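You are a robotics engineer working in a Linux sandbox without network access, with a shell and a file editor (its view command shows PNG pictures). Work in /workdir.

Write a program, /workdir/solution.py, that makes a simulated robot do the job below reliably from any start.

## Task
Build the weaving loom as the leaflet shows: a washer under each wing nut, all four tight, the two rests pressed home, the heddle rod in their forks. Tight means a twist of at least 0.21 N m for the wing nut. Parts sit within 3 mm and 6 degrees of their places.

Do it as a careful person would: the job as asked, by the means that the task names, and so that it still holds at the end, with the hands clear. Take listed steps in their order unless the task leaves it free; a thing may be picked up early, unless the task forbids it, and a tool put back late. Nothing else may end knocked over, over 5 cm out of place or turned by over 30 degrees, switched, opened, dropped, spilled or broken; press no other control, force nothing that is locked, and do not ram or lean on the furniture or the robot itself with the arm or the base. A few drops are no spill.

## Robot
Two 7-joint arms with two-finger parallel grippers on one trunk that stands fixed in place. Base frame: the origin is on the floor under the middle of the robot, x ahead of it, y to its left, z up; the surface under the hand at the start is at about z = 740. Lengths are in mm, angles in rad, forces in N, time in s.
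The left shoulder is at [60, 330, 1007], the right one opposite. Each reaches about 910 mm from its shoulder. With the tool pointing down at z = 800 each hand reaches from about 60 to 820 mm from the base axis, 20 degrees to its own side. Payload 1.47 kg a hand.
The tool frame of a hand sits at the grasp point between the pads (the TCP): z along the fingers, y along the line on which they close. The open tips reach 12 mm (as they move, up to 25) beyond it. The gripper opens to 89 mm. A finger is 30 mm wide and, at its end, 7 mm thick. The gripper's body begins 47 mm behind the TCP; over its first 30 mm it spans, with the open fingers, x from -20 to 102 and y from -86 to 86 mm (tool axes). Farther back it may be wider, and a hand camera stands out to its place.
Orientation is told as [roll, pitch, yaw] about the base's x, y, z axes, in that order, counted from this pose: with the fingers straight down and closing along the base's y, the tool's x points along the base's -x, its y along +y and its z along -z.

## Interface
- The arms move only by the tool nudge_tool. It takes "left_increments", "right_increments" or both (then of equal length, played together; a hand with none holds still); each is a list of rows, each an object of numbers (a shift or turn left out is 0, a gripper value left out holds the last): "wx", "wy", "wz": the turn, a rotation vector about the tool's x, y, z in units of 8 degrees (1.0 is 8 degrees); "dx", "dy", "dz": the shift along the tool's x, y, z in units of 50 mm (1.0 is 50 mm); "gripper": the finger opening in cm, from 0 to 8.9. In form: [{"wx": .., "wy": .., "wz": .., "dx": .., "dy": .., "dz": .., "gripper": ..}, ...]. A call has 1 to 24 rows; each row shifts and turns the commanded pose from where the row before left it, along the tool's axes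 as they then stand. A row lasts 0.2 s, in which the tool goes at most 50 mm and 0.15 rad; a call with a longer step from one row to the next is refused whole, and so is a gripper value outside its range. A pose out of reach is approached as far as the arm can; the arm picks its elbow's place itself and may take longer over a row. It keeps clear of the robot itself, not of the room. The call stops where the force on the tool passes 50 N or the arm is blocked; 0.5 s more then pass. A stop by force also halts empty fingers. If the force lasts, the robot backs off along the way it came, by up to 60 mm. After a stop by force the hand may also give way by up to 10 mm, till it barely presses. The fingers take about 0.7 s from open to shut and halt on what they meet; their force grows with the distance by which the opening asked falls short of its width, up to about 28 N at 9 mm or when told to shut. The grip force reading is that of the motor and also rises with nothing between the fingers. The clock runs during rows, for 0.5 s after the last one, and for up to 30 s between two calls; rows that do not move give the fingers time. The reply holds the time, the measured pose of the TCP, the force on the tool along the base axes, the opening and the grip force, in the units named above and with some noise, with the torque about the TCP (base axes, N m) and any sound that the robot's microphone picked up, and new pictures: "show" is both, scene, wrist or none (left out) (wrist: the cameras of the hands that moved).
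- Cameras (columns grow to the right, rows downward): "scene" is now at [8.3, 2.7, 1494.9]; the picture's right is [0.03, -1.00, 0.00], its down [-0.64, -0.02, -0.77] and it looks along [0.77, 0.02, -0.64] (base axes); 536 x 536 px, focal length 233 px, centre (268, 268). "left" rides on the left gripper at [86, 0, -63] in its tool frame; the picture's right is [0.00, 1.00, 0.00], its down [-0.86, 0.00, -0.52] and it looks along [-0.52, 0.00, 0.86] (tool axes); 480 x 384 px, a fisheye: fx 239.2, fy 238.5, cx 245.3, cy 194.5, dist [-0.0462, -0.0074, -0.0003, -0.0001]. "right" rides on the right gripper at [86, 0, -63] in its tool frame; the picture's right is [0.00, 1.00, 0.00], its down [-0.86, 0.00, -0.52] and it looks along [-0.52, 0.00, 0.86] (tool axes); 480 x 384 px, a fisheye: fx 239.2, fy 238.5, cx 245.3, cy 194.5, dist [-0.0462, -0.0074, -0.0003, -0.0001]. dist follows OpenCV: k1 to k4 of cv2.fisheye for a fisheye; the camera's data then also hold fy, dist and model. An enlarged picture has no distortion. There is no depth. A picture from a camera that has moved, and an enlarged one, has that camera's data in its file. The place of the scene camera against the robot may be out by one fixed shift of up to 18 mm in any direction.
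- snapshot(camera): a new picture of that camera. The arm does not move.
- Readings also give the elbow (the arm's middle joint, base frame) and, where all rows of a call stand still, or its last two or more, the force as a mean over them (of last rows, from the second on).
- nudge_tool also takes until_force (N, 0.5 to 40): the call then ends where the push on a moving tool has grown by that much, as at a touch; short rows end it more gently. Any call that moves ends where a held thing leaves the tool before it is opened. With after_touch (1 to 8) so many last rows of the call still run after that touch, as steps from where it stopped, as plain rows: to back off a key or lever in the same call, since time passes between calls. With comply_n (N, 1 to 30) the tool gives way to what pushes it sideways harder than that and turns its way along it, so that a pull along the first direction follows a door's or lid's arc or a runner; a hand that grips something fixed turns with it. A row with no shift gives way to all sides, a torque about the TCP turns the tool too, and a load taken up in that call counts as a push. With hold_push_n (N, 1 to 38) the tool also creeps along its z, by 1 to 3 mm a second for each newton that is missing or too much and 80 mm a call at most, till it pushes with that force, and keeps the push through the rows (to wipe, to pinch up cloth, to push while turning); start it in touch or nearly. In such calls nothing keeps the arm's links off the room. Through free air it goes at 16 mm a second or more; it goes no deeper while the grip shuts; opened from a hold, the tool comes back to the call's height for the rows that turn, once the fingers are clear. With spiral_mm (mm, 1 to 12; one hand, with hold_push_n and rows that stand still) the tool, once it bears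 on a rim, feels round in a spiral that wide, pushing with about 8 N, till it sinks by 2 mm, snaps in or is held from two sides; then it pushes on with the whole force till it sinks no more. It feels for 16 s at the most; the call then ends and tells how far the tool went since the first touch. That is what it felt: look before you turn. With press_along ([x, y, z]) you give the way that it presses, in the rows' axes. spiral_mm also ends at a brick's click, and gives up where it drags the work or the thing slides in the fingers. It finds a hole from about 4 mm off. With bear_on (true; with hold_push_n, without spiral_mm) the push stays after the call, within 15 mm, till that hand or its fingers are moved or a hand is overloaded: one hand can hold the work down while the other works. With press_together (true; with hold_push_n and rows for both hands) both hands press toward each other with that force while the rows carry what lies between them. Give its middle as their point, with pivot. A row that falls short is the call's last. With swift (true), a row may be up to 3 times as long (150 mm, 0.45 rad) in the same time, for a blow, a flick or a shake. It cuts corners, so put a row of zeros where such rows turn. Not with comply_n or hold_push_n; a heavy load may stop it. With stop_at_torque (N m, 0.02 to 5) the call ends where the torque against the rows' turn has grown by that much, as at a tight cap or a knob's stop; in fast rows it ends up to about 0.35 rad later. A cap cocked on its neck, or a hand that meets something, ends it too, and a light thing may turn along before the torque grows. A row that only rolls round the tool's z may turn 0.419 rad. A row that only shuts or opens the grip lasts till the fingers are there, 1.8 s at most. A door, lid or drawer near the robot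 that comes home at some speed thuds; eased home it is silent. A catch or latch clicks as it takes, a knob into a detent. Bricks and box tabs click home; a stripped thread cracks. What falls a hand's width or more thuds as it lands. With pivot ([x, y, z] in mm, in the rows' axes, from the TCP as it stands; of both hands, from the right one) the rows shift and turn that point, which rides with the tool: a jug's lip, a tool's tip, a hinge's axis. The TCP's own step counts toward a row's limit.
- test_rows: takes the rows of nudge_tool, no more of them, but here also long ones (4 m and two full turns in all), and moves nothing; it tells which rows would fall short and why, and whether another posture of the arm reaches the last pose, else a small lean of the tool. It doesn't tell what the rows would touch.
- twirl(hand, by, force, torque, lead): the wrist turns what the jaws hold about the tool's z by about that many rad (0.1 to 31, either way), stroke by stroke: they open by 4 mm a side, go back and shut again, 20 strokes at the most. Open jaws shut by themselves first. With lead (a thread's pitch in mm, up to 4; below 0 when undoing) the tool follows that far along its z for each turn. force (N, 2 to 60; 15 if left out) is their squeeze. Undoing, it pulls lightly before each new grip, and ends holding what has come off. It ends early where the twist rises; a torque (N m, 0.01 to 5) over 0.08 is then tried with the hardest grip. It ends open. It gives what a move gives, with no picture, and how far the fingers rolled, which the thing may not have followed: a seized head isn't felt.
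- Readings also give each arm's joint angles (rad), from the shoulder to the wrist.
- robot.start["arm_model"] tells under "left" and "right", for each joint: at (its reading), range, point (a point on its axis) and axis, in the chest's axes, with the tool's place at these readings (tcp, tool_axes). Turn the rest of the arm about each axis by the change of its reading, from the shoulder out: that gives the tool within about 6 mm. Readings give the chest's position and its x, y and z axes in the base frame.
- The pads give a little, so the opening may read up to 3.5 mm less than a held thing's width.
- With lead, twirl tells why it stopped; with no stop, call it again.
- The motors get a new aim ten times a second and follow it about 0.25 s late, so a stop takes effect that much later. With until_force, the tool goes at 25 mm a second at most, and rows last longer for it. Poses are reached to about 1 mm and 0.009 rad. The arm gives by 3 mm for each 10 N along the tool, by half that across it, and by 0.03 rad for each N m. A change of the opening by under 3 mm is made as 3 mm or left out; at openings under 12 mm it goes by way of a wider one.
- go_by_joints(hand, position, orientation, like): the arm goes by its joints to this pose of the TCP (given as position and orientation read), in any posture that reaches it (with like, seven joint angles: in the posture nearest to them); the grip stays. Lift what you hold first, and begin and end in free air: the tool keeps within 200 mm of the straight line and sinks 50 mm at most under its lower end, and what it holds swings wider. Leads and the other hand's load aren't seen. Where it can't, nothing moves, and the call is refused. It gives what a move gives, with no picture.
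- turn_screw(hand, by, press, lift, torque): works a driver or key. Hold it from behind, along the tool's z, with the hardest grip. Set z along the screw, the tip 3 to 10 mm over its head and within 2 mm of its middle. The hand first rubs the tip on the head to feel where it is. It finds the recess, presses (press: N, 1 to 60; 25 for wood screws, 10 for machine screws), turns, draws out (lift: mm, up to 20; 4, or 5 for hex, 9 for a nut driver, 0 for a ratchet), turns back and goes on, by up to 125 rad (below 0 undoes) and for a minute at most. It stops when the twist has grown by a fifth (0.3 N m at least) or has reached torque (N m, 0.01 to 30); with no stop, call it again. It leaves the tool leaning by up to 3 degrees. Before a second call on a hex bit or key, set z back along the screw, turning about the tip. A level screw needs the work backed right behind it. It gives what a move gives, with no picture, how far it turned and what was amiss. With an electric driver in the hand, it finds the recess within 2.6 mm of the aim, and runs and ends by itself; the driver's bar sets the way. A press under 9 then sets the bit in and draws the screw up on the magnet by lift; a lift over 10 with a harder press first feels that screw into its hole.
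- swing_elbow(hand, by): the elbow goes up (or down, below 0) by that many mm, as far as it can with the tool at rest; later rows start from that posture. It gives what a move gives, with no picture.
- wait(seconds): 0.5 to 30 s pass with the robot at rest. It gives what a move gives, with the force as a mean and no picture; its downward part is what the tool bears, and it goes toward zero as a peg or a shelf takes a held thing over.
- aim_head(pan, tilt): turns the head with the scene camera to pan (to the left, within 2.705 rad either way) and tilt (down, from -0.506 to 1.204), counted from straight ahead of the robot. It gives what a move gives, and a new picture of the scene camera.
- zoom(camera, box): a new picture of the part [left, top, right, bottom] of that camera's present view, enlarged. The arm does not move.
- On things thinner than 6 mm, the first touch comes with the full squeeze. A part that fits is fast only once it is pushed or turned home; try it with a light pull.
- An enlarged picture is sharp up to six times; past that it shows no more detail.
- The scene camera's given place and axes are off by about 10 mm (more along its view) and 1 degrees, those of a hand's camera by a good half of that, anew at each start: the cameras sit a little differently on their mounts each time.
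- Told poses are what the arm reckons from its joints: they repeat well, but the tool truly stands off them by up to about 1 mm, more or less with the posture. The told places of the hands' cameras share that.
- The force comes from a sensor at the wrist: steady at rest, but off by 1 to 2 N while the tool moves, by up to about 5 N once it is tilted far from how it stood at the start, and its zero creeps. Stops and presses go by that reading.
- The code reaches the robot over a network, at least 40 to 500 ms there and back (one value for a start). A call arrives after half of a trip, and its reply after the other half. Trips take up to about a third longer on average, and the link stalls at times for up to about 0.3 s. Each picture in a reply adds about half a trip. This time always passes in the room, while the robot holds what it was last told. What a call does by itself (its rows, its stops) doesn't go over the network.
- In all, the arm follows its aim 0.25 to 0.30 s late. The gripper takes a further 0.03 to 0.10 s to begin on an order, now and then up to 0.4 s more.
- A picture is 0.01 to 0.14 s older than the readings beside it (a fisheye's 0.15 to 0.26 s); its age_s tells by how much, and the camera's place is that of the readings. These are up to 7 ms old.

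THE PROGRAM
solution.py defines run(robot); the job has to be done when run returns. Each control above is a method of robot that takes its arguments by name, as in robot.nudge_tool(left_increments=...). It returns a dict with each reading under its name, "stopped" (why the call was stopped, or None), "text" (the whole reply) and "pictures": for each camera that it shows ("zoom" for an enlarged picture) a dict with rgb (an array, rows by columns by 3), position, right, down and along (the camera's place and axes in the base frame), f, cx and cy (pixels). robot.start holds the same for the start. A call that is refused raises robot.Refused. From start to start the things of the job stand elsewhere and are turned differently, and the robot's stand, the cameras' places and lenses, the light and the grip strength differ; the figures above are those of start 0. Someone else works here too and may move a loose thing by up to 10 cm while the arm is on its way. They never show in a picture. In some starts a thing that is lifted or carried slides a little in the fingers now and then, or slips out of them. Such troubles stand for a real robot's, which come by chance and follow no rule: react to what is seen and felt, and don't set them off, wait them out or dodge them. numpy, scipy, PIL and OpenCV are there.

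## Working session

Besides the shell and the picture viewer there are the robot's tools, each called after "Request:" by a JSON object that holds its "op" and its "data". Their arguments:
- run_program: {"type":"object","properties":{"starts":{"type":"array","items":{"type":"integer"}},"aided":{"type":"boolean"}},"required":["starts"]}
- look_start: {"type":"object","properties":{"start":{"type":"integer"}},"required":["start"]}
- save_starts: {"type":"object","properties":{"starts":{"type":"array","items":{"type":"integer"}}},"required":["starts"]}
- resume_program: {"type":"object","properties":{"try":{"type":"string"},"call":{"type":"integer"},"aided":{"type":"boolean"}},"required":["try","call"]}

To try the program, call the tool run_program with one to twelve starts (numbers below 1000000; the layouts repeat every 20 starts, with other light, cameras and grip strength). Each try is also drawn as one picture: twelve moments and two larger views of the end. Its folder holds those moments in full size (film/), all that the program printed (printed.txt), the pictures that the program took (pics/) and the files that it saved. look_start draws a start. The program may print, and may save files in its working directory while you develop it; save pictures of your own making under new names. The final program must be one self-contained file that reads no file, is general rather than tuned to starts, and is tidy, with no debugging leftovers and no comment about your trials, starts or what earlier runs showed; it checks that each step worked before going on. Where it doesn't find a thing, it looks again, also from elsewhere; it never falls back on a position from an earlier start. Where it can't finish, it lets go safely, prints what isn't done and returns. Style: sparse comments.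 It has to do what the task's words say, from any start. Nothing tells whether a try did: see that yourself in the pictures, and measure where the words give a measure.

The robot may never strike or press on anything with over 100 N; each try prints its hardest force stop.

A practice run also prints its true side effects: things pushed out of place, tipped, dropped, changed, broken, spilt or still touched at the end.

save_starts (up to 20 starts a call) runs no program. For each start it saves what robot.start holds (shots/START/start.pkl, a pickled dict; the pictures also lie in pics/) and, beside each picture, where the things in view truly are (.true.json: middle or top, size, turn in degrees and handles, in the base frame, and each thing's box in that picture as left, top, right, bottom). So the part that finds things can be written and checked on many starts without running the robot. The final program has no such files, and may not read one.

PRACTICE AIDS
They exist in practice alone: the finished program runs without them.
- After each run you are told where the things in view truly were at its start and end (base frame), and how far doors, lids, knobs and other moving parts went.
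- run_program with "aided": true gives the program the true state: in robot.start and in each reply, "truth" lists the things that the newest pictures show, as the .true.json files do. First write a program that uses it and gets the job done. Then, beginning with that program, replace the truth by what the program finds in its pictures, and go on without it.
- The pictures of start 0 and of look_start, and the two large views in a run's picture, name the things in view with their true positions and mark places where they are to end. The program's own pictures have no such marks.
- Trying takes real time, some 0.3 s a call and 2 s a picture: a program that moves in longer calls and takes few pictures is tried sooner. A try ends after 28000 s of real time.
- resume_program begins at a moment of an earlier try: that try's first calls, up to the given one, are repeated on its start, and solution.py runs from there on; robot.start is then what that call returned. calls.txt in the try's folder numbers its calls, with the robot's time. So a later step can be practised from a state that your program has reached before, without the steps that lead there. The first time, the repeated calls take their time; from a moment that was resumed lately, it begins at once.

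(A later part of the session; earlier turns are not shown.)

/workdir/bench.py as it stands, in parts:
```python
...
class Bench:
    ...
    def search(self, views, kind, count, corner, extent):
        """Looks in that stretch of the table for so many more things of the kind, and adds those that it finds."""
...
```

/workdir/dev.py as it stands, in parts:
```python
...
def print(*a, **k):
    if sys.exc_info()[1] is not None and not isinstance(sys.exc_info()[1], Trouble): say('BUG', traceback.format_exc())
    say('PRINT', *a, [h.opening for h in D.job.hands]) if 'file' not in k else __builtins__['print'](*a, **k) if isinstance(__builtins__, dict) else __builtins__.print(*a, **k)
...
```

```bash
cd /workdir; cat > t_rub.py <<'EOF'
import glob,re,numpy as np
for f in sorted(glob.glob('runs/03[0-3]*/dev.log')):
    L=open(f).read().split('\n'); out=[]
    for i,l in enumerate(L):
        m=re.search(r' rub (\w) \[([^]]*)\] \[([^]]*)\] (.*) went \[([^]]*)\]',l)
        if m:
            p,by,went=(np.array(m.group(k).split(),float) for k in (2,3,5)); F=[eval(x) for x in re.findall(r'\[[^]]*\]',m.group(4))]
            st='50' if 'limit at 50' in L[i-1] else 'S' if 'nudge_tool stopped' in L[i-1] else ''
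            nx=next((x for x in L[i+1:i+4] if ' flat v' in x),None); lag=''
            if nx and not st: lag='lag%.0f'%np.linalg.norm(np.array(re.search(r' d \[([^]]*)\]',nx).group(1).split(),float))
            out.append(f"{m.group(1)}z{p[2]-25:.0f} {np.linalg.norm(went):.0f}/{np.linalg.norm(by):.0f} F{max(x[2] for x in F):.0f} {st}{lag}")
    if out: print(f[5:17],' | '.join(out))
EOF
python3 t_rub.py
```

```text
031_start940 lz750 17/17 F7 lag2 | lz750 13/12 F9 lag4 | lz750 5/4 F7 lag1
031_start941 rz771 14/14 F13 lag1 | lz750 18/18 F12 lag2 | lz749 12/12 F11 lag0
031_start942 lz750 48/48 F8 lag4 | lz750 13/12 F7 lag1 | lz750 7/21 F7 50
031_start943 lz750 51/51 F12 lag2 | lz750 7/7 F11 lag0
031_start944 rz770 13/13 F9 lag2 | lz751 19/18 F8 lag1 | lz750 10/10 F8 lag0
031_start945 lz749 50/51 F12 lag2 | lz749 9/9 F13 lag0 | lz749 22/21 F11 lag1 | lz749 8/7 F11 lag0
031_start946 lz742 167/200 F10 50 | rz750 26/25 F7 lag3 | lz750 10/12 F8 50
031_start947 lz750 18/17 F11 lag1 | lz750 11/11 F12 lag1 | lz750 7/6 F12 lag0
031_start948 rz750 9/48 F7 50 | lz749 60/60 F8 lag3 | rz750 12/18 F8 50
033_start950 lz750 9/211 F12 S | lz750 27/217 F13 S | lz750 37/209 F12 50 | lz750 14/216 F12 S | lz750 50/55 F13 50 | lz750 17/16 F13 lag1 | lz750 201/203 F13 lag9 | rz751 118/116 F13 lag2 | rz751 1/181 F12 50
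033_start951 rz750 112/112 F12 lag1 | rz750 84/83 F12 lag2 | rz750 17/182 F10 S | rz750 128/160 F12 S | rz750 36/36 F13 lag2 | rz750 10/10 F12 lag1
033_start952 lz749 51/50 F12 lag1 | lz750 11/11 F12 lag1 | lz750 99/98 F14 lag4 | lz750 33/204 F13 S | lz750 21/210 F10 50 | lz750 11/54 F10 S | lz750 12/46 F11 S | lz750 23/35 F14 50 | lz750 19/19 F13 lag1
033_start953 rz750 132/132 F14 lag3 | lz750 16/140 F12 S | rz750 7/7 F12 lag1 | lz750 181/180 F13 lag7 | lz750 26/25 F11 lag1 | lz750 63/63 F13 lag2 | lz750 13/13 F11 lag0
033_start954 rz769 15/14 F11 lag3 | rz769 4/3 F12 lag1 | lz741 13/66 F10 S | lz741 6/51 F10 S | lz741 16/45 F10 50 | lz741 31/30 F15 lag2 | lz741 9/10 F12 lag2 | lz741 0/13 F-0 50
033_start955 lz740 17/168 F11 S | lz740 22/156 F12 50 | lz741 135/135 F13 lag5 | lz741 13/12 F15 lag1 | lz740 10/10 F12 lag2 | lz740 10/10 F14 lag1 | lz740 11/12 F15 lag3 | lz740 30/30 F14 lag3 | lz741 5/10 F12 50 | lz740 7/7 F13 lag2 | lz740 16/16 F14 lag2 | lz740 11/12 F15 lag2
033_start956 rz750 11/15 F12 50 | rz750 11/10 F13 lag1 | lz750 15/15 F12 lag1
033_start957 rz750 17/16 F12 lag2 | rz750 6/6 F12 lag1 | lz741 158/200 F13 S
033_start958 lz750 118/118 F13 lag6 | lz750 127/126 F13 lag4 | rz750 11/11 F12 lag1
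033_start959 lz786 14/14 F13 lag1
```

```bash
cd /workdir; tail -n 6 runs/033_start266/dev.log | cut -c1-250; for n in 959 954 955; do echo == $n; grep -E 'RESULT|PRINT|FLAT|flat|rub|clasp|ROLLED|grip|inspect|heard|regard' runs/033_start$n/dev.log | cut -c1-150 | awk -v n=$n '(n==959 && $1>290) || (n==954 && $1>300) || (n==955 && $1>250)' | head -n 34; done
```

```text
 102.2 #70 regard v33 r w 40.2 [-26.6   0.1  30.8] yaw 89.7 tilt 107.0 d [ 0.1  1.5 -4.3 -1.3 -0.7 -0.3] met 0.80
 110.7 #74 REFUSAL go_by_joints it found no way there; nothing moved [ 0.57  0.79  0.03  1.37  0.54  0.22 -0.6 ] [ 0.92  1.14  0.06  1.17  1.32 -0.94 -0.86]
 114.8 #76 THERE [ 1.71  1.73 -1.36  1.61  1.27  0.11  0.49]
 114.8 #76 put_back right
 129.1 #84  lower -1.59 miss [-0.3  0. ] F [ 0.9 -0.3  0.7] w 40.2
 132.4 #86 RESULT way ok
== 959
 290.9 #215  grip 21 30.0
 293.0 #218 regard v86 l w 30.0 [ 0.  -0.1 27.8] yaw 0.0 tilt 179.8 d [-0.4  0.1 -0.2  0.   0.  -0.2] met 0.93
 297.9 #223 regard v88 l w 30.0 [ 0.  -0.  27.7] yaw -0.0 tilt 179.7 d [ 0.  -0.1  0.1  0.1  0.   0.1] met 1.00
 318.5 #238 inspect v94 l <beam [454.9 320.5 739.6] yaw 90.1 tilt 0.1> d [ 0.   0.6 -0.8  0.1 -0.2 -0.1] met 1.00
 318.5 #238 clasp <[455. 321. 752.] left c0.3 w30+14 p0/r0->p-0 [622.  82. 769.]>
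 328.3 #244  grip 21 30.0
 330.5 #247 regard v96 l w 30.0 [-0.4  0.  27.3] yaw 179.9 tilt 179.8 d [-0.   0.  -0.   0.1  0.  -0. ] met 0.99
 336.8 #252 regard v98 l w 30.0 [-0.4  0.  27.2] yaw 179.9 tilt 179.8 d [ 0.  -0.   0.  -0.2  0.1 -0. ] met 0.99
 356.1 #266 RESULT frame ok
 367.5 #271 inspect v104 r <washer [ 690.1 -174.6  756.7] yaw 0.0 tilt 0.0> d [ 0.   0.7  0.6 -0.   0.   0. ] met 1.00
 367.5 #271 clasp <[ 690. -175.  757.] right c0.1 w18+14 p0/r0->p0 [550.  82. 793.]>
 378.0 #278  grip 9.1 18.0
 380.2 #280 regard v105 r w 18.0 [-1.1 -0.1 21.5] yaw -0.3 tilt 179.8 d [-0.5  0.1  0.3  0.1 -0.4  0.4] met 0.99
 393.1 #286 FLAT [550.  82. 785.]
 458.8 #329 flat v128 [549.6  81.4 785.1] d [-0.4 -1.3  0.2] edge 182.9 board [0. 0.] brink 599.0 met 0.98
 511.8 #361 PRINT there is no way to take a washer [88.8, 88.8]
 575.4 #402 flat v163 [549.7  81.5 785. ] d [0.2 0.6 0.1] edge 183.1 board [0. 0.] brink 599.0 met 1.00
 593.9 #413  rub l [550.2  81.  810.9] [-0.  13.5  0. ] [0.2, -0.3, 8.7]z-0.1 [1.7, -0.4, 9.5]z-0.1 [-0.2, 0.7, 13.0]z-0.1 [-1.2, -3.7, 11.1]z-0.2 [0.
 597.5 #416  flat v164 [549.2  94.5 785.1] d [-0.4 -0.5  0.1] edge 1.8 board [0. 0.] brink 599.0 met 1.00
 616.5 #422  inspect v165 r <washer [548.9  93.8 785.1] yaw 90.0 tilt 0.0> d [-0.6  0.3  0.8 -0.  -0.  -0. ] met 1.00
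 616.5 #422  clasp <[549.  94. 786.] right c7.0 w16+6 p0/r-0->p0 [ 690. -175.  757.]>
 624.7 #426   grip 7 16.8
 626.9 #428  regard v166 r w 16.8 [17.5 -0.  22.6] yaw -180.0 tilt 179.8 d [-2.8 -0.  -0.2 -0.1  0.  -0.1] met 0.90
 630.7 #430 PRINT a washer has slipped out of the hand [42.0, 6.4]
== 954
 331.1 #257 flat v96 [358.6 515.1 740.8] d [0.1 0.2 0. ] edge 0.0 board [0. 0.] brink 598.9 met 1.00
 350.1 #271  rub l [358.2 515.  766.1] [-0. 45.  0.] [0.4, 0.3, 6.6]z-0.3 [-0.7, -0.3, 9.9]z-0.3 [1.2, 1.8, 8.3]z-0.3 [-0.1, -0.2, 0.7]z-0.2 went [-1.
 350.1 #271 PRINT the left hand was stopped: stopped in row 7 (left hand): the force on the tool passed its limit at 50 N (the readings are from after
 390.3 #303 flat v115 [366.1 529.2 740.8] d [0.6 0.3 0. ] edge 0.0 board [0. 0.] brink 599.3 met 1.00
 408.0 #315  rub l [366.6 529.4 766.3] [-0. 30.  0.] [0.8, 0.2, 6.0]z-0.3 [1.2, -0.4, 8.2]z-0.3 [0.0, 0.8, 10.7]z-0.4 [-1.0, -5.3, 14.6]z-0.5 [-1.0, -
 411.2 #318  flat v116 [364.9 557.  740.7] d [-1.2 -2.1 -0.1] edge 11.1 board [0. 0.] brink 597.8 met 0.91
 427.1 #331  rub l [365.1 557.7 766. ] [-0.   9.9  0. ] [-1.3, 0.3, 7.1]z-0.2 [-2.1, -0.5, 9.9]z-0.2 [-0.3, -0.3, 8.8]z-0.2 [-1.2, -4.2, 12.4]z-0.3 [-
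 430.3 #334  flat v117 [365.5 565.5 740.7] d [ 0.6 -1.4 -0. ] edge 3.0 board [0. 0.] brink 598.1 met 0.89
 431.7 #336  inspect v118 l <washer [365.4 565.6 740. ] yaw 90.0 tilt 0.0> d [ 0.1  0.1  0.1  0.   0.  -0. ] met 0.97
 431.7 #336  clasp <[365. 566. 741.] left c6.1 w16+16 p-0/r0->p-0 [462. 407. 749.]>
 449.3 #349 flat v119 [373.8 545.1 740.9] d [  8.3 -20.5   0.1] edge 25.4 board [0. 0.] brink 600.1 met 1.00
 459.6 #356  rub l [374.4 545.2 765.8] [-0.  13.4  0. ] [0.2, 0.1, -0.1]z0.2 went [-0.4  0.2  0.2]
 459.6 #356 PRINT the left hand was stopped: stopped in row 2 (left hand): the force on the tool passed its limit at 50 N (the readings are from after
 475.3 #383 RESULT table failed
== 955
 269.0 #178  rub l [401.8 623.8 765.6] [  0.1 135.    0. ] [0.3, 0.8, 6.1]z-0.1 [0.0, -0.2, 9.9]z-0.2 [-0.6, -0.8, 12.0]z-0.2 [-0.1, -4.8, 12.7]z-0.2 
 272.6 #181  flat v69 [402.2 754.  740.7] d [ 0.2 -4.9 -0.1] edge 13.6 board [0. 0.] brink 597.5 met 0.91
 288.5 #191  rub l [402.3 753.7 765.6] [ 0.  12.3  0. ] [-0.3, -1.1, 9.4]z-0.1 [0.5, 0.4, 10.2]z-0.2 [0.0, -0.3, 12.0]z-0.2 [-0.5, -5.3, 15.1]z-0.4 [-
 292.0 #194  flat v70 [402.2 765.1 740.7] d [ 0.  -1.2  0. ] edge 2.9 board [0. 0.] brink 597.8 met 0.88
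 293.9 #196  inspect v71 l <washer [402.3 765.1 739.7] yaw 90.0 tilt 0.0> d [ 0.  -0.1 -0.3  0.   0.   0. ] met 0.91
 293.9 #196  clasp <[402. 765. 740.] left c6.1 w16+16 p0/r0->p-0 [550. -75. 757.]>
 315.3 #210 flat v72 [405.  748.2 740.8] d [  2.7 -16.9   0.3] edge 22.0 board [0. 0.] brink 600.0 met 1.00
 333.8 #221  rub l [405.4 748.2 765.4] [ 0. 10.  0.] [-0.3, -0.7, 9.4]z0.0 [-1.4, -0.6, 12.4]z-0.1 [-1.5, -0.6, 12.4]z-0.1 [-0.1, -3.8, 11.6]z-0.1 [0.
 337.4 #224  flat v73 [405.2 756.2 740.7] d [ 0.2 -2.  -0.1] edge 11.6 board [0. 0.] brink 597.7 met 0.91
 353.1 #234  rub l [405.1 756.2 765.5] [ 0.  10.3  0. ] [-0.5, -1.3, 9.7]z-0.1 [-1.0, -0.6, 10.8]z-0.1 [-1.7, -1.3, 12.8]z-0.1 [-0.5, -4.8, 13.6]z-0.1
 356.6 #237  flat v74 [405.8 765.6 740.7] d [ 0.6 -0.9 -0. ] edge 2.5 board [0. 0.] brink 597.9 met 0.86
 358.4 #239  inspect v75 l <washer [405.8 765.5 740. ] yaw 90.0 tilt 0.0> d [-0.1 -0.   0.1  0.   0.   0. ] met 0.93
 358.4 #239  clasp <[406. 766. 741.] left c7.3 w16+16 p0/r0->p-0 [550. -75. 757.]>
 380.2 #253 flat v76 [404.7 757.4 740.8] d [-1.1 -8.1 -0. ] edge 12.9 board [0. 0.] brink 600.0 met 0.97
 401.4 #266  rub l [404.6 757.8 765.3] [ 0.  11.7  0. ] [-0.3, 0.3, 8.5]z-0.1 [-0.1, -0.3, 11.5]z-0.2 [-0.3, -0.5, 11.3]z-0.2 [-0.7, -5.5, 14.9]z0.0 [
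 404.9 #269  flat v77 [404.6 766.  740.7] d [-0.1 -3.1 -0. ] edge 2.2 board [0. 0.] brink 597.9 met 0.86
 406.7 #271  inspect v78 l <washer [404.4 766.  739.6] yaw 90.0 tilt 0.0> d [ 0.1  0.2 -0.3  0.   0.  -0. ] met 0.90
 406.7 #271  clasp <[404. 766. 740.] left c8.5 w16+16 p-0/r0->p-0 [550. -75. 757.]>
 428.2 #285 flat v79 [405.1 729.2 740.8] d [  0.7 -36.9   0.5] edge 41.2 board [0. 0.] brink 600.1 met 1.00
 448.6 #297  rub l [405.3 729.2 765.4] [ 0. 30.  0.] [-0.7, 0.1, 8.7]z-0.1 [0.0, 0.2, 10.1]z-0.1 [-0.6, -0.5, 11.9]z-0.1 [-0.4, -4.5, 13.5]z-0.1 [0.1,
 452.2 #300  flat v80 [405.7 756.2 740.7] d [ 0.5 -2.9 -0.1] edge 11.8 board [0. 0.] brink 597.9 met 0.91
 466.1 #309  rub l [405.6 756.  765.6] [ 0.  10.5  0. ] [0.8, 0.8, 7.7]z-0.1 [-0.4, -0.6, 11.4]z-0.2 [0.6, -0.3, 12.5]z-0.2 [-0.1, -0.2, 0.8]z-0.1 wen
 466.1 #309 PRINT the left hand was stopped: stopped in row 5 (left hand): the force on the tool passed its limit at 50 N (the readings are from after
 511.3 #341 flat v99 [401.8 761.6 740.7] d [-0.1  1.1 -0.1] edge 0.0 board [0. 0.] brink 599.8 met 1.00
 531.0 #353  rub l [402.1 761.7 765.3] [0.  7.1 0. ] [-0.2, 0.6, 8.1]z0.0 [0.0, -0.1, 11.0]z-0.1 [-0.5, -0.8, 12.7]z-0.1 [-0.7, -4.3, 12.9]z0.1 [-0.2,
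 534.6 #356  flat v100 [401.9 766.7 740.7] d [ 0.1 -2.1 -0. ] edge 1.5 board [0. 0.] brink 598.0 met 0.86
 536.5 #358  inspect v101 l <washer [402.  766.8 739.9] yaw 90.0 tilt 0.0> d [ 0.1 -0.1 -0.   0.   0.  -0. ] met 0.88
 536.5 #358  clasp <[402. 767. 741.] left c9.7 w16+16 p0/r0->p-0 [550. -75. 757.]>
 558.4 #372 flat v102 [402.2 752.7 740.8] d [  0.2 -14.    0.1] edge 17.4 board [0. 0.] brink 599.9 met 1.00
 582.6 #387  rub l [402.2 752.5 765.2] [ 0.  16.1  0. ] [-0.7, -1.5, 9.1]z-0.1 [0.1, 0.0, 9.5]z-0.1 [-0.4, -0.7, 11.3]z-0.1 [-0.4, -5.1, 13.8]z0.2 [-0
 586.2 #390  flat v103 [402.2 767.  740.8] d [ 0.1 -1.8 -0. ] edge 1.4 board [0. 0.] brink 598.2 met 0.85
 588.1 #392  inspect v104 l <washer [402.5 766.7 739.8] yaw 90.0 tilt 0.0> d [-0.3 -0.3 -0.2  0.   0.  -0. ] met 0.90
 588.1 #392  clasp <[403. 767. 741.] left c10.9 w16+16 p0/r0->p-0 [550. -75. 757.]>
 610.0 #406 flat v105 [400.8 746.9 740.8] d [ -1.7 -19.8   0.3] edge 23.5 board [0. 0.] brink 600.2 met 1.00
```

```bash
cd /workdir; awk '$1>392 && $1<580' runs/033_start959/dev.log | cut -c1-210 | head -n 40; echo; grep -E 'RESULT|PRINT|FLAT|flat|rub|clasp|heard|push|stock|rest' runs/033_start951/dev.log | cut -c1-170 | head -n 30
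```

```text
 393.1 #286 FLAT [550.  82. 785.]
 393.1 #286 survey
 413.0 #314  locate v106 [-1.  -1.6  0.  -1.8]
 413.0 #314  refit v106 [ 1.  -0.2  0. ] 0.2 met 0.88
 434.7 #326  refit v124 [-0.2  0.2  0. ] 0.1 met 0.93
 434.7 #326  gauge v124 beam 0 met 1.00 [ 0.6 -0.4 -0.1]
 434.7 #326  gauge v124 beam 1 met 0.98 [-0.  -0.4 -0.2]
 434.7 #326  audit [] built 4 [[0.4, 1.0], [0.3, 1.0]]
 434.7 #326  stock board [689.56  70.16 749.     0.     0.     0.01] [-1.21  0.68  0.17 -0.28  0.96  0.01] [-6.44 -5.33  2.53 -0.19 -0.25 -0.3 ]
 434.7 #326      <rail [713.7 199.6 749. ] yaw 90.4 tilt 0.0> True
 434.7 #326      <rail [530.1 199.4 749. ] yaw 90.3 tilt 0.0> True
 434.7 #326      <beam [621.2 317.5 769. ] yaw 0.0 tilt 0.0> True
 434.7 #326      <beam [622.6  81.5 769. ] yaw -180.0 tilt 0.0> True
 434.7 #326      <heddle rod [ 679.6 -116.8  760.3] yaw 0.1 tilt 0.2> False
 434.7 #326      <wing nut [ 749.4 -240.6  758.2] yaw 117.7 tilt 113.6> False
 434.7 #326      <wing nut [ 691.  -347.4  759. ] yaw 133.6 tilt 120.8> False
 434.7 #326      <wing nut [ 612.  -226.   756.2] yaw -7.3 tilt 89.7> False
 434.7 #326      <wing nut [ 567.9 -240.4  749.6] yaw 109.9 tilt 4.6> False
 434.7 #326      <rest [ 724.7 -374.4  757.7] yaw -41.9 tilt 91.1> False
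 434.7 #326      <rest [ 778.  -325.6  757.1] yaw -56.8 tilt 90.2> False
 434.7 #326 STEP put_washer 0 r1615
 434.7 #326 first_carry .. .. .. -> (None True) 8.0s
 458.8 #329 flat v128 [549.6  81.4 785.1] d [-0.4 -1.3  0.2] edge 182.9 board [0. 0.] brink 599.0 met 0.98
 458.8 #329 edge_out <washer [549.6  81.4 784.3] yaw 0.0 tilt 0.0>
 458.8 #329  make_room ..
 458.8 #329   study <wing nut [ 749.4 -240.6  758.2] yaw 117.7 tilt 113.6>
 471.6 #336      v129 met 0.73 <wing nut [ 749.8 -240.9  758. ] yaw 116.7 tilt 116.1>
 471.6 #336   study <wing nut [ 691.  -347.4  759. ] yaw 133.6 tilt 120.8>
 479.2 #341      v131 met 0.77 <wing nut [ 691.7 -347.8  757.9] yaw 132.5 tilt 115.8>
 479.2 #341   study <wing nut [ 612.  -226.   756.2] yaw -7.3 tilt 89.7>
 487.6 #346      v133 met 0.71 <wing nut [ 612.7 -226.8  756.2] yaw -4.3 tilt 99.0>
 487.6 #346   study <wing nut [ 567.9 -240.4  749.6] yaw 109.9 tilt 4.6>
 495.0 #351      v135 met 0.46 <wing nut [ 569.8 -241.7  749. ] yaw 110.1 tilt 0.0>
 495.0 #351   study <rest [ 724.7 -374.4  757.7] yaw -41.9 tilt 91.1>
 503.3 #356      v137 met 0.81 <rest [ 725.  -375.2  757.3] yaw -41.9 tilt 90.5>
 503.3 #356   study <rest [ 778.  -325.6  757.1] yaw -56.8 tilt 90.2>
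 511.8 #361      v139 met 0.76 <rest [ 778.5 -326.   757.3] yaw -57.0 tilt 90.4>
 511.8 #361 PRINT there is no way to take a washer [88.8, 88.8]
 511.8 #361 survey
 533.3 #387  locate v141 [ 1.1  0.1 -0.4 -0.8]

  66.1 #48 stock board [689.71  69.6  749.     0.    -0.    -0.18] [-3.71 -1.57 -6.49  0.29  1.01  0.38] [ 8.29 -6.47 -0.81 -0.54  0.58  0.67]
  66.1 #48     <rest [ 634.2 -257.5  757. ] yaw 71.2 tilt 89.5> False
  66.1 #48     <rest [ 558.6 -302.6  762. ] yaw 71.0 tilt 0.0> False
  90.2 #51 clasp <[ 569. -176.  757.] right c0.1 w18+14 p0/r-0->p0 [649. -70. 757.]>
 114.7 #62 FLAT [649. -70. 749.]
 119.6 #66 flat v30 [648.2 -71.5 749.8] d [-1.2 -1.2 -0. ] edge 221.3 board [0. 0.] brink 599.0 met 1.00
 148.6 #80  rub r [647.8 -71.4 774.8] [-108.8  -28.6    0. ] [-1.5, -0.5, 10.8]z-0.1 [-1.5, -0.4, 10.7]z-0.1 [-0.7, -0.4, 11.6]z-0.1 [3.6, 0.4, 10.1]z0.0 [4.9, 0.7, 12.0]
 152.7 #83  flat v31 [540.2 -99.7 749.8] d [ 0.7  0.5 -0. ] edge 31.5 board [ 0.3 -0. ] brink 599.0 met 1.00
 181.0 #97  rub r [540.3 -99.5 774.9] [-20.6 -80.4   0. ] [0.1, 0.1, 8.4]z-0.1 [0.2, -0.3, 11.2]z-0.1 [0.3, -0.2, 11.3]z-0.1 [0.0, 4.6, 12.3]z-0.3 [0.7, 4.8, 11.9]z-0.2 [
 185.1 #100  flat v32 [ 519.8 -178.5  749.8] d [0.2 1.6 0. ] edge 42.5 board [-0.2  0. ] brink 599.0 met 1.00
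 210.5 #113  rub r [ 520.4 -178.3  774.6] [  -0.8 -181.6    0. ] [-0.7, 1.0, 8.1]z-0.1 [0.2, 0.9, 9.2]z-0.1 [1.1, 1.0, 10.2]z-0.1 [-0.4, 0.0, 0.8]z0.4 went [ -2.4 -17.   
 210.5 #113 PRINT the right hand was stopped: stopped in row 8 (right hand): the force on the tool changed by as much as was asked; the commanded pose now lies on the row
 240.9 #142  stock board [689.79  69.6  749.     0.    -0.    -0.18] [-3.71 -1.57 -6.49  0.29  1.01  0.38] [ 8.29 -6.47 -0.81 -0.54  0.58  0.67]
 240.9 #142      <rest [ 633.8 -257.6  757.5] yaw 71.4 tilt 90.7> False
 240.9 #142      <rest [723.  675.9 759.6] yaw 173.2 tilt 115.5> False
 269.2 #145 flat v51 [ 518.4 -200.   749.8] d [-0.3  0.   0. ] edge 0.0 board [-0.4  0. ] brink 599.0 met 1.00
 306.2 #163  rub r [ 517.8 -199.8  774.7] [   0.3 -160.1    0. ] [-0.2, -0.4, 6.4]z-0.1 [-1.7, 0.3, 11.6]z-0.1 [-1.6, 0.4, 11.7]z-0.1 [-1.1, 3.8, 10.7]z0.2 [0.1, 4.8, 11.
 306.2 #163 PRINT the right hand was stopped: stopped in row 8 (right hand): the force on the tool changed by as much as was asked; the commanded pose now lies on the row
 333.3 #192  stock board [689.44  69.6  749.     0.    -0.    -0.18] [-3.71 -1.57 -6.49  0.29  1.01  0.38] [ 8.29 -6.47 -0.81 -0.54  0.58  0.67]
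 333.3 #192      <rest [ 634.9 -257.3  759.5] yaw 70.3 tilt 92.4> False
 333.3 #192      <rest [ 560.6 -284.9  770.1] yaw 36.2 tilt 91.6> False
 357.6 #195 flat v70 [ 517.7 -324.4  749.8] d [-0.  0.  0.] edge 0.0 board [0.4 0.2] brink 599.0 met 1.00
 387.4 #211  rub r [ 517.9 -325.   774.6] [  1.3 -35.5   0. ] [0.6, 0.5, 6.0]z0.0 [-0.5, 0.4, 10.0]z-0.1 [0.5, -0.7, 11.0]z0.2 [-0.9, 5.2, 13.2]z0.1 [-1.3, 4.4, 11.6]z-0.
 391.5 #214  flat v71 [ 518.4 -357.7  749.8] d [-0.6  2.2 -0. ] edge 11.9 board [0.2 0.4] brink 599.0 met 0.97
 411.8 #225  rub r [ 518.3 -357.8  774.6] [-6.  -8.6  0. ] [0.4, -0.8, 5.7]z0.0 [-1.2, -0.4, 11.5]z-0.1 [0.4, -0.2, 10.7]z-0.1 [1.9, 3.5, 10.5]z0.0 [0.1, 0.2, -0.2]z0.1 w
 415.9 #228  flat v72 [ 512.5 -365.4  749.8] d [ 0.1  0.9 -0. ] edge 5.2 board [ 0.4 -0.4] brink 599.0 met 0.87
 418.6 #230 clasp <[ 512. -366.  750.] right c1.0 w18+14 p0/r0->p0 [ 570. -175.  757.]>
 452.4 #249 RESULT right ok
```

```bash
cd /workdir; awk '$1>300' runs/033_start960/dev.log | cut -c1-170 | grep -v 'nudge_tool stopped' | head -n 40; awk '$1>280' runs/033_start958/dev.log | cut -c1-140 | grep -E 'FLAT|flat|slide|audit|refit|clasp|PRINT'
```

```text
 302.8 #216 lower -0.69 miss [0.21 0.38] F [ 0.  -0.2 -0.2] w 30.0
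 305.2 #217 lower -0.49 miss [-0.09  0.08] F [-0.2  0.1  1. ] w 30.0
 308.8 #221 gauge v86 beam 1 met 0.95 [-0.4 -0.4 -0.9]
 308.8 #221 RESULT frame ok
 308.8 #221 slide <rail [535.5 210.1 749.4] yaw -90.1 tilt 0.0> [-77.2 186.9   0. ]
 314.1 #225  inspect v88 l <rail [534.5 210.9 749.4] yaw -90.1 tilt 0.0> d [-0.7 -0.9 -0.  -0.  -0.   0.1] met 0.89
 314.1 #225  clasp <[535. 211. 773.] left c0.3 w32+14 p0/r0->p-0 [535. 210. 749.]>
 324.2 #231   lower -0.13 miss [ 0.06 -0.09] F [-0.2 -0.4  0.4] w 44.4
 325.6 #232   grip 23 32.0
 325.6 #234  regard v90 l w 32.0 [-0.1  0.1 28.5] yaw 0.2 tilt 179.5 d [-0.  -0.1 -0.3 -0.4  0.1  0.2] met 0.92
 338.7 #241 survey
 355.0 #266  locate v92 [-37.3   0.2 -18.5 -55.3]
 355.0 #266  refit v92 [ 0.  -0.7  0. ] -0.1 met 0.94
 378.2 #278  refit v110 [-0.2 -0.4  0. ] 0.1 met 0.96
 378.2 #278  gauge v110 beam 1 met 0.98 [-0.  -0.2 -0.5]
 378.2 #278  gauge v110 beam 0 met 0.92 [-0.2 -0.2  0.2]
 378.2 #278  audit [] built 4 [[6.7, -54.1], [6.4, -54.1]]
 378.2 #278  stock board [689.3  120.35 749.    -0.    -0.     0.01] [-2.04 -0.7  -3.08  0.48  0.14  0.35] [-2.39  2.63 -7.57 -0.41 -0.41 -0.03]
 378.2 #278      <rail [496.1 212.3 749.3] yaw -108.7 tilt 0.0> True
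 378.2 #278      <rail [681.6 206.9 749.3] yaw -108.6 tilt 0.0> True
 378.2 #278      <beam [551.1  97.8 769.3] yaw -1.7 tilt 0.0> True
 378.2 #278      <beam [626.6 321.4 769.3] yaw -1.7 tilt 0.0> True
 378.2 #278      <heddle rod [678.9 -67.1 760.9] yaw -0.2 tilt 0.6> False
 378.2 #278      <wing nut [ 685.1 -234.5  755.2] yaw -62.2 tilt 60.5> False
 378.2 #278      <wing nut [ 747.3 -232.5  756.1] yaw 129.9 tilt 97.4> False
 378.2 #278      <wing nut [ 739.  -184.7  757.9] yaw 5.4 tilt 116.0> False
 378.2 #278      <wing nut [ 630.5 -321.2  759.4] yaw 145.2 tilt 113.4> False
 378.2 #278      <rest [ 798.  -126.8  757.7] yaw 155.3 tilt 91.0> False
 378.2 #278      <rest [ 754.3 -295.4  760.9] yaw -129.3 tilt 95.9> False
 378.2 #278 STEP square r1459
 378.2 #278 slide_rail
 378.2 #278  slide <rail [496.1 212.3 749.3] yaw -108.7 tilt 0.0> [ 133.5 -149.8   -0.3]
 395.6 #285   inspect v114 r <rail [496.3 212.5 748.7] yaw -108.7 tilt 0.1> d [-0.3  0.2 -0.6  0.1  0.1 -0. ] met 0.93
 395.6 #285   clasp <[496. 212. 773.] right c0.6 w32+14 p0/r0->p-0 [496. 212. 749.]>
 405.9 #291    lower -0.50 miss [ 0.09 -0.06] F [-0.3 -0.1 -0.2] w 45.6
 407.1 #292    grip 23 32.0
 407.1 #294   regard v116 r w 32.0 [ 0.5  0.2 30.2] yaw -180.0 tilt 179.5 d [-0.4  0.2  0.3  0.5  0.1  0. ] met 0.97
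 421.7 #301 STEP check r1667
 442.9 #315 refit v118 [-1.8 -3.2  0. ] -0.2 met 0.91
 442.9 #315 gauge v118 beam 1 met 0.96 [-0.   0.3 -0.2]
 283.4 #240 clasp <[ 570. -126.  758.] left c0.2 w18+14 p0/r0->p0 [642. 261. 757.]>
 305.4 #255 FLAT [642. 261. 749.]
 319.6 #280  refit v86 [-2.6 -0.3  0. ] 0.1 met 0.96
 338.7 #292  refit v104 [2.1 0.5 0. ] 0.1 met 0.88
 338.7 #292  audit [] built 4 [[-0.1, -0.5], [-0.9, -0.5]]
 358.1 #295 flat v108 [642.8 259.8 749.9] d [-0.1  0.2  0.1] edge 224.9 board [0. 0.] brink 599.0 met 0.99
 386.5 #313  flat v109 [645.1 147.7 749.8] d [ 1.3  5.7 -0.1] edge 0.0 board [0. 0.] brink 599.0 met 0.97
 386.5 #313  slide <beam [631.9 343.7 769.2] yaw -179.3 tilt 0.0> [-0.7 77.7  0. ]
 396.5 #318   clasp <[632. 343. 780.] left c0.1 w30+14 p0/r0->p-0 [632. 344. 769.]>
 428.2 #343  refit v114 [ 0.7 -1.8  0. ] 0.0 met 0.75
 428.2 #343  audit [] built 4 [[-0.3, -1.4], [-0.7, -1.4]]
 435.5 #346 flat v118 [644.1 146.4 749.8] d [-1.  -1.3  0. ] edge 0.0 board [0. 0.] brink 599.0 met 1.00
 467.9 #366  flat v119 [522.1 145.6 749.9] d [ 4.  -0.5  0.1] edge 11.9 board [2.4 0. ] brink 599.0 met 1.00
 496.2 #383  flat v120 [510.5 145.  749.8] d [-0.9 -0.6 -0.1] edge 1.6 board [-1.3 -0. ] brink 599.0 met 0.80
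 500.0 #385  clasp <[510. 145. 750.] right c5.8 w16+16 p-0/r0->p0 [ 569. -126.  757.]>
 538.9 #411 clasp <[ 629. -126.  757.] left c0.6 w18+14 p7/r0->p7 [724. 345. 791.]>
 555.3 #424 refit v127 [-0.2 -0.3  0. ] -0.1 met 0.93
```

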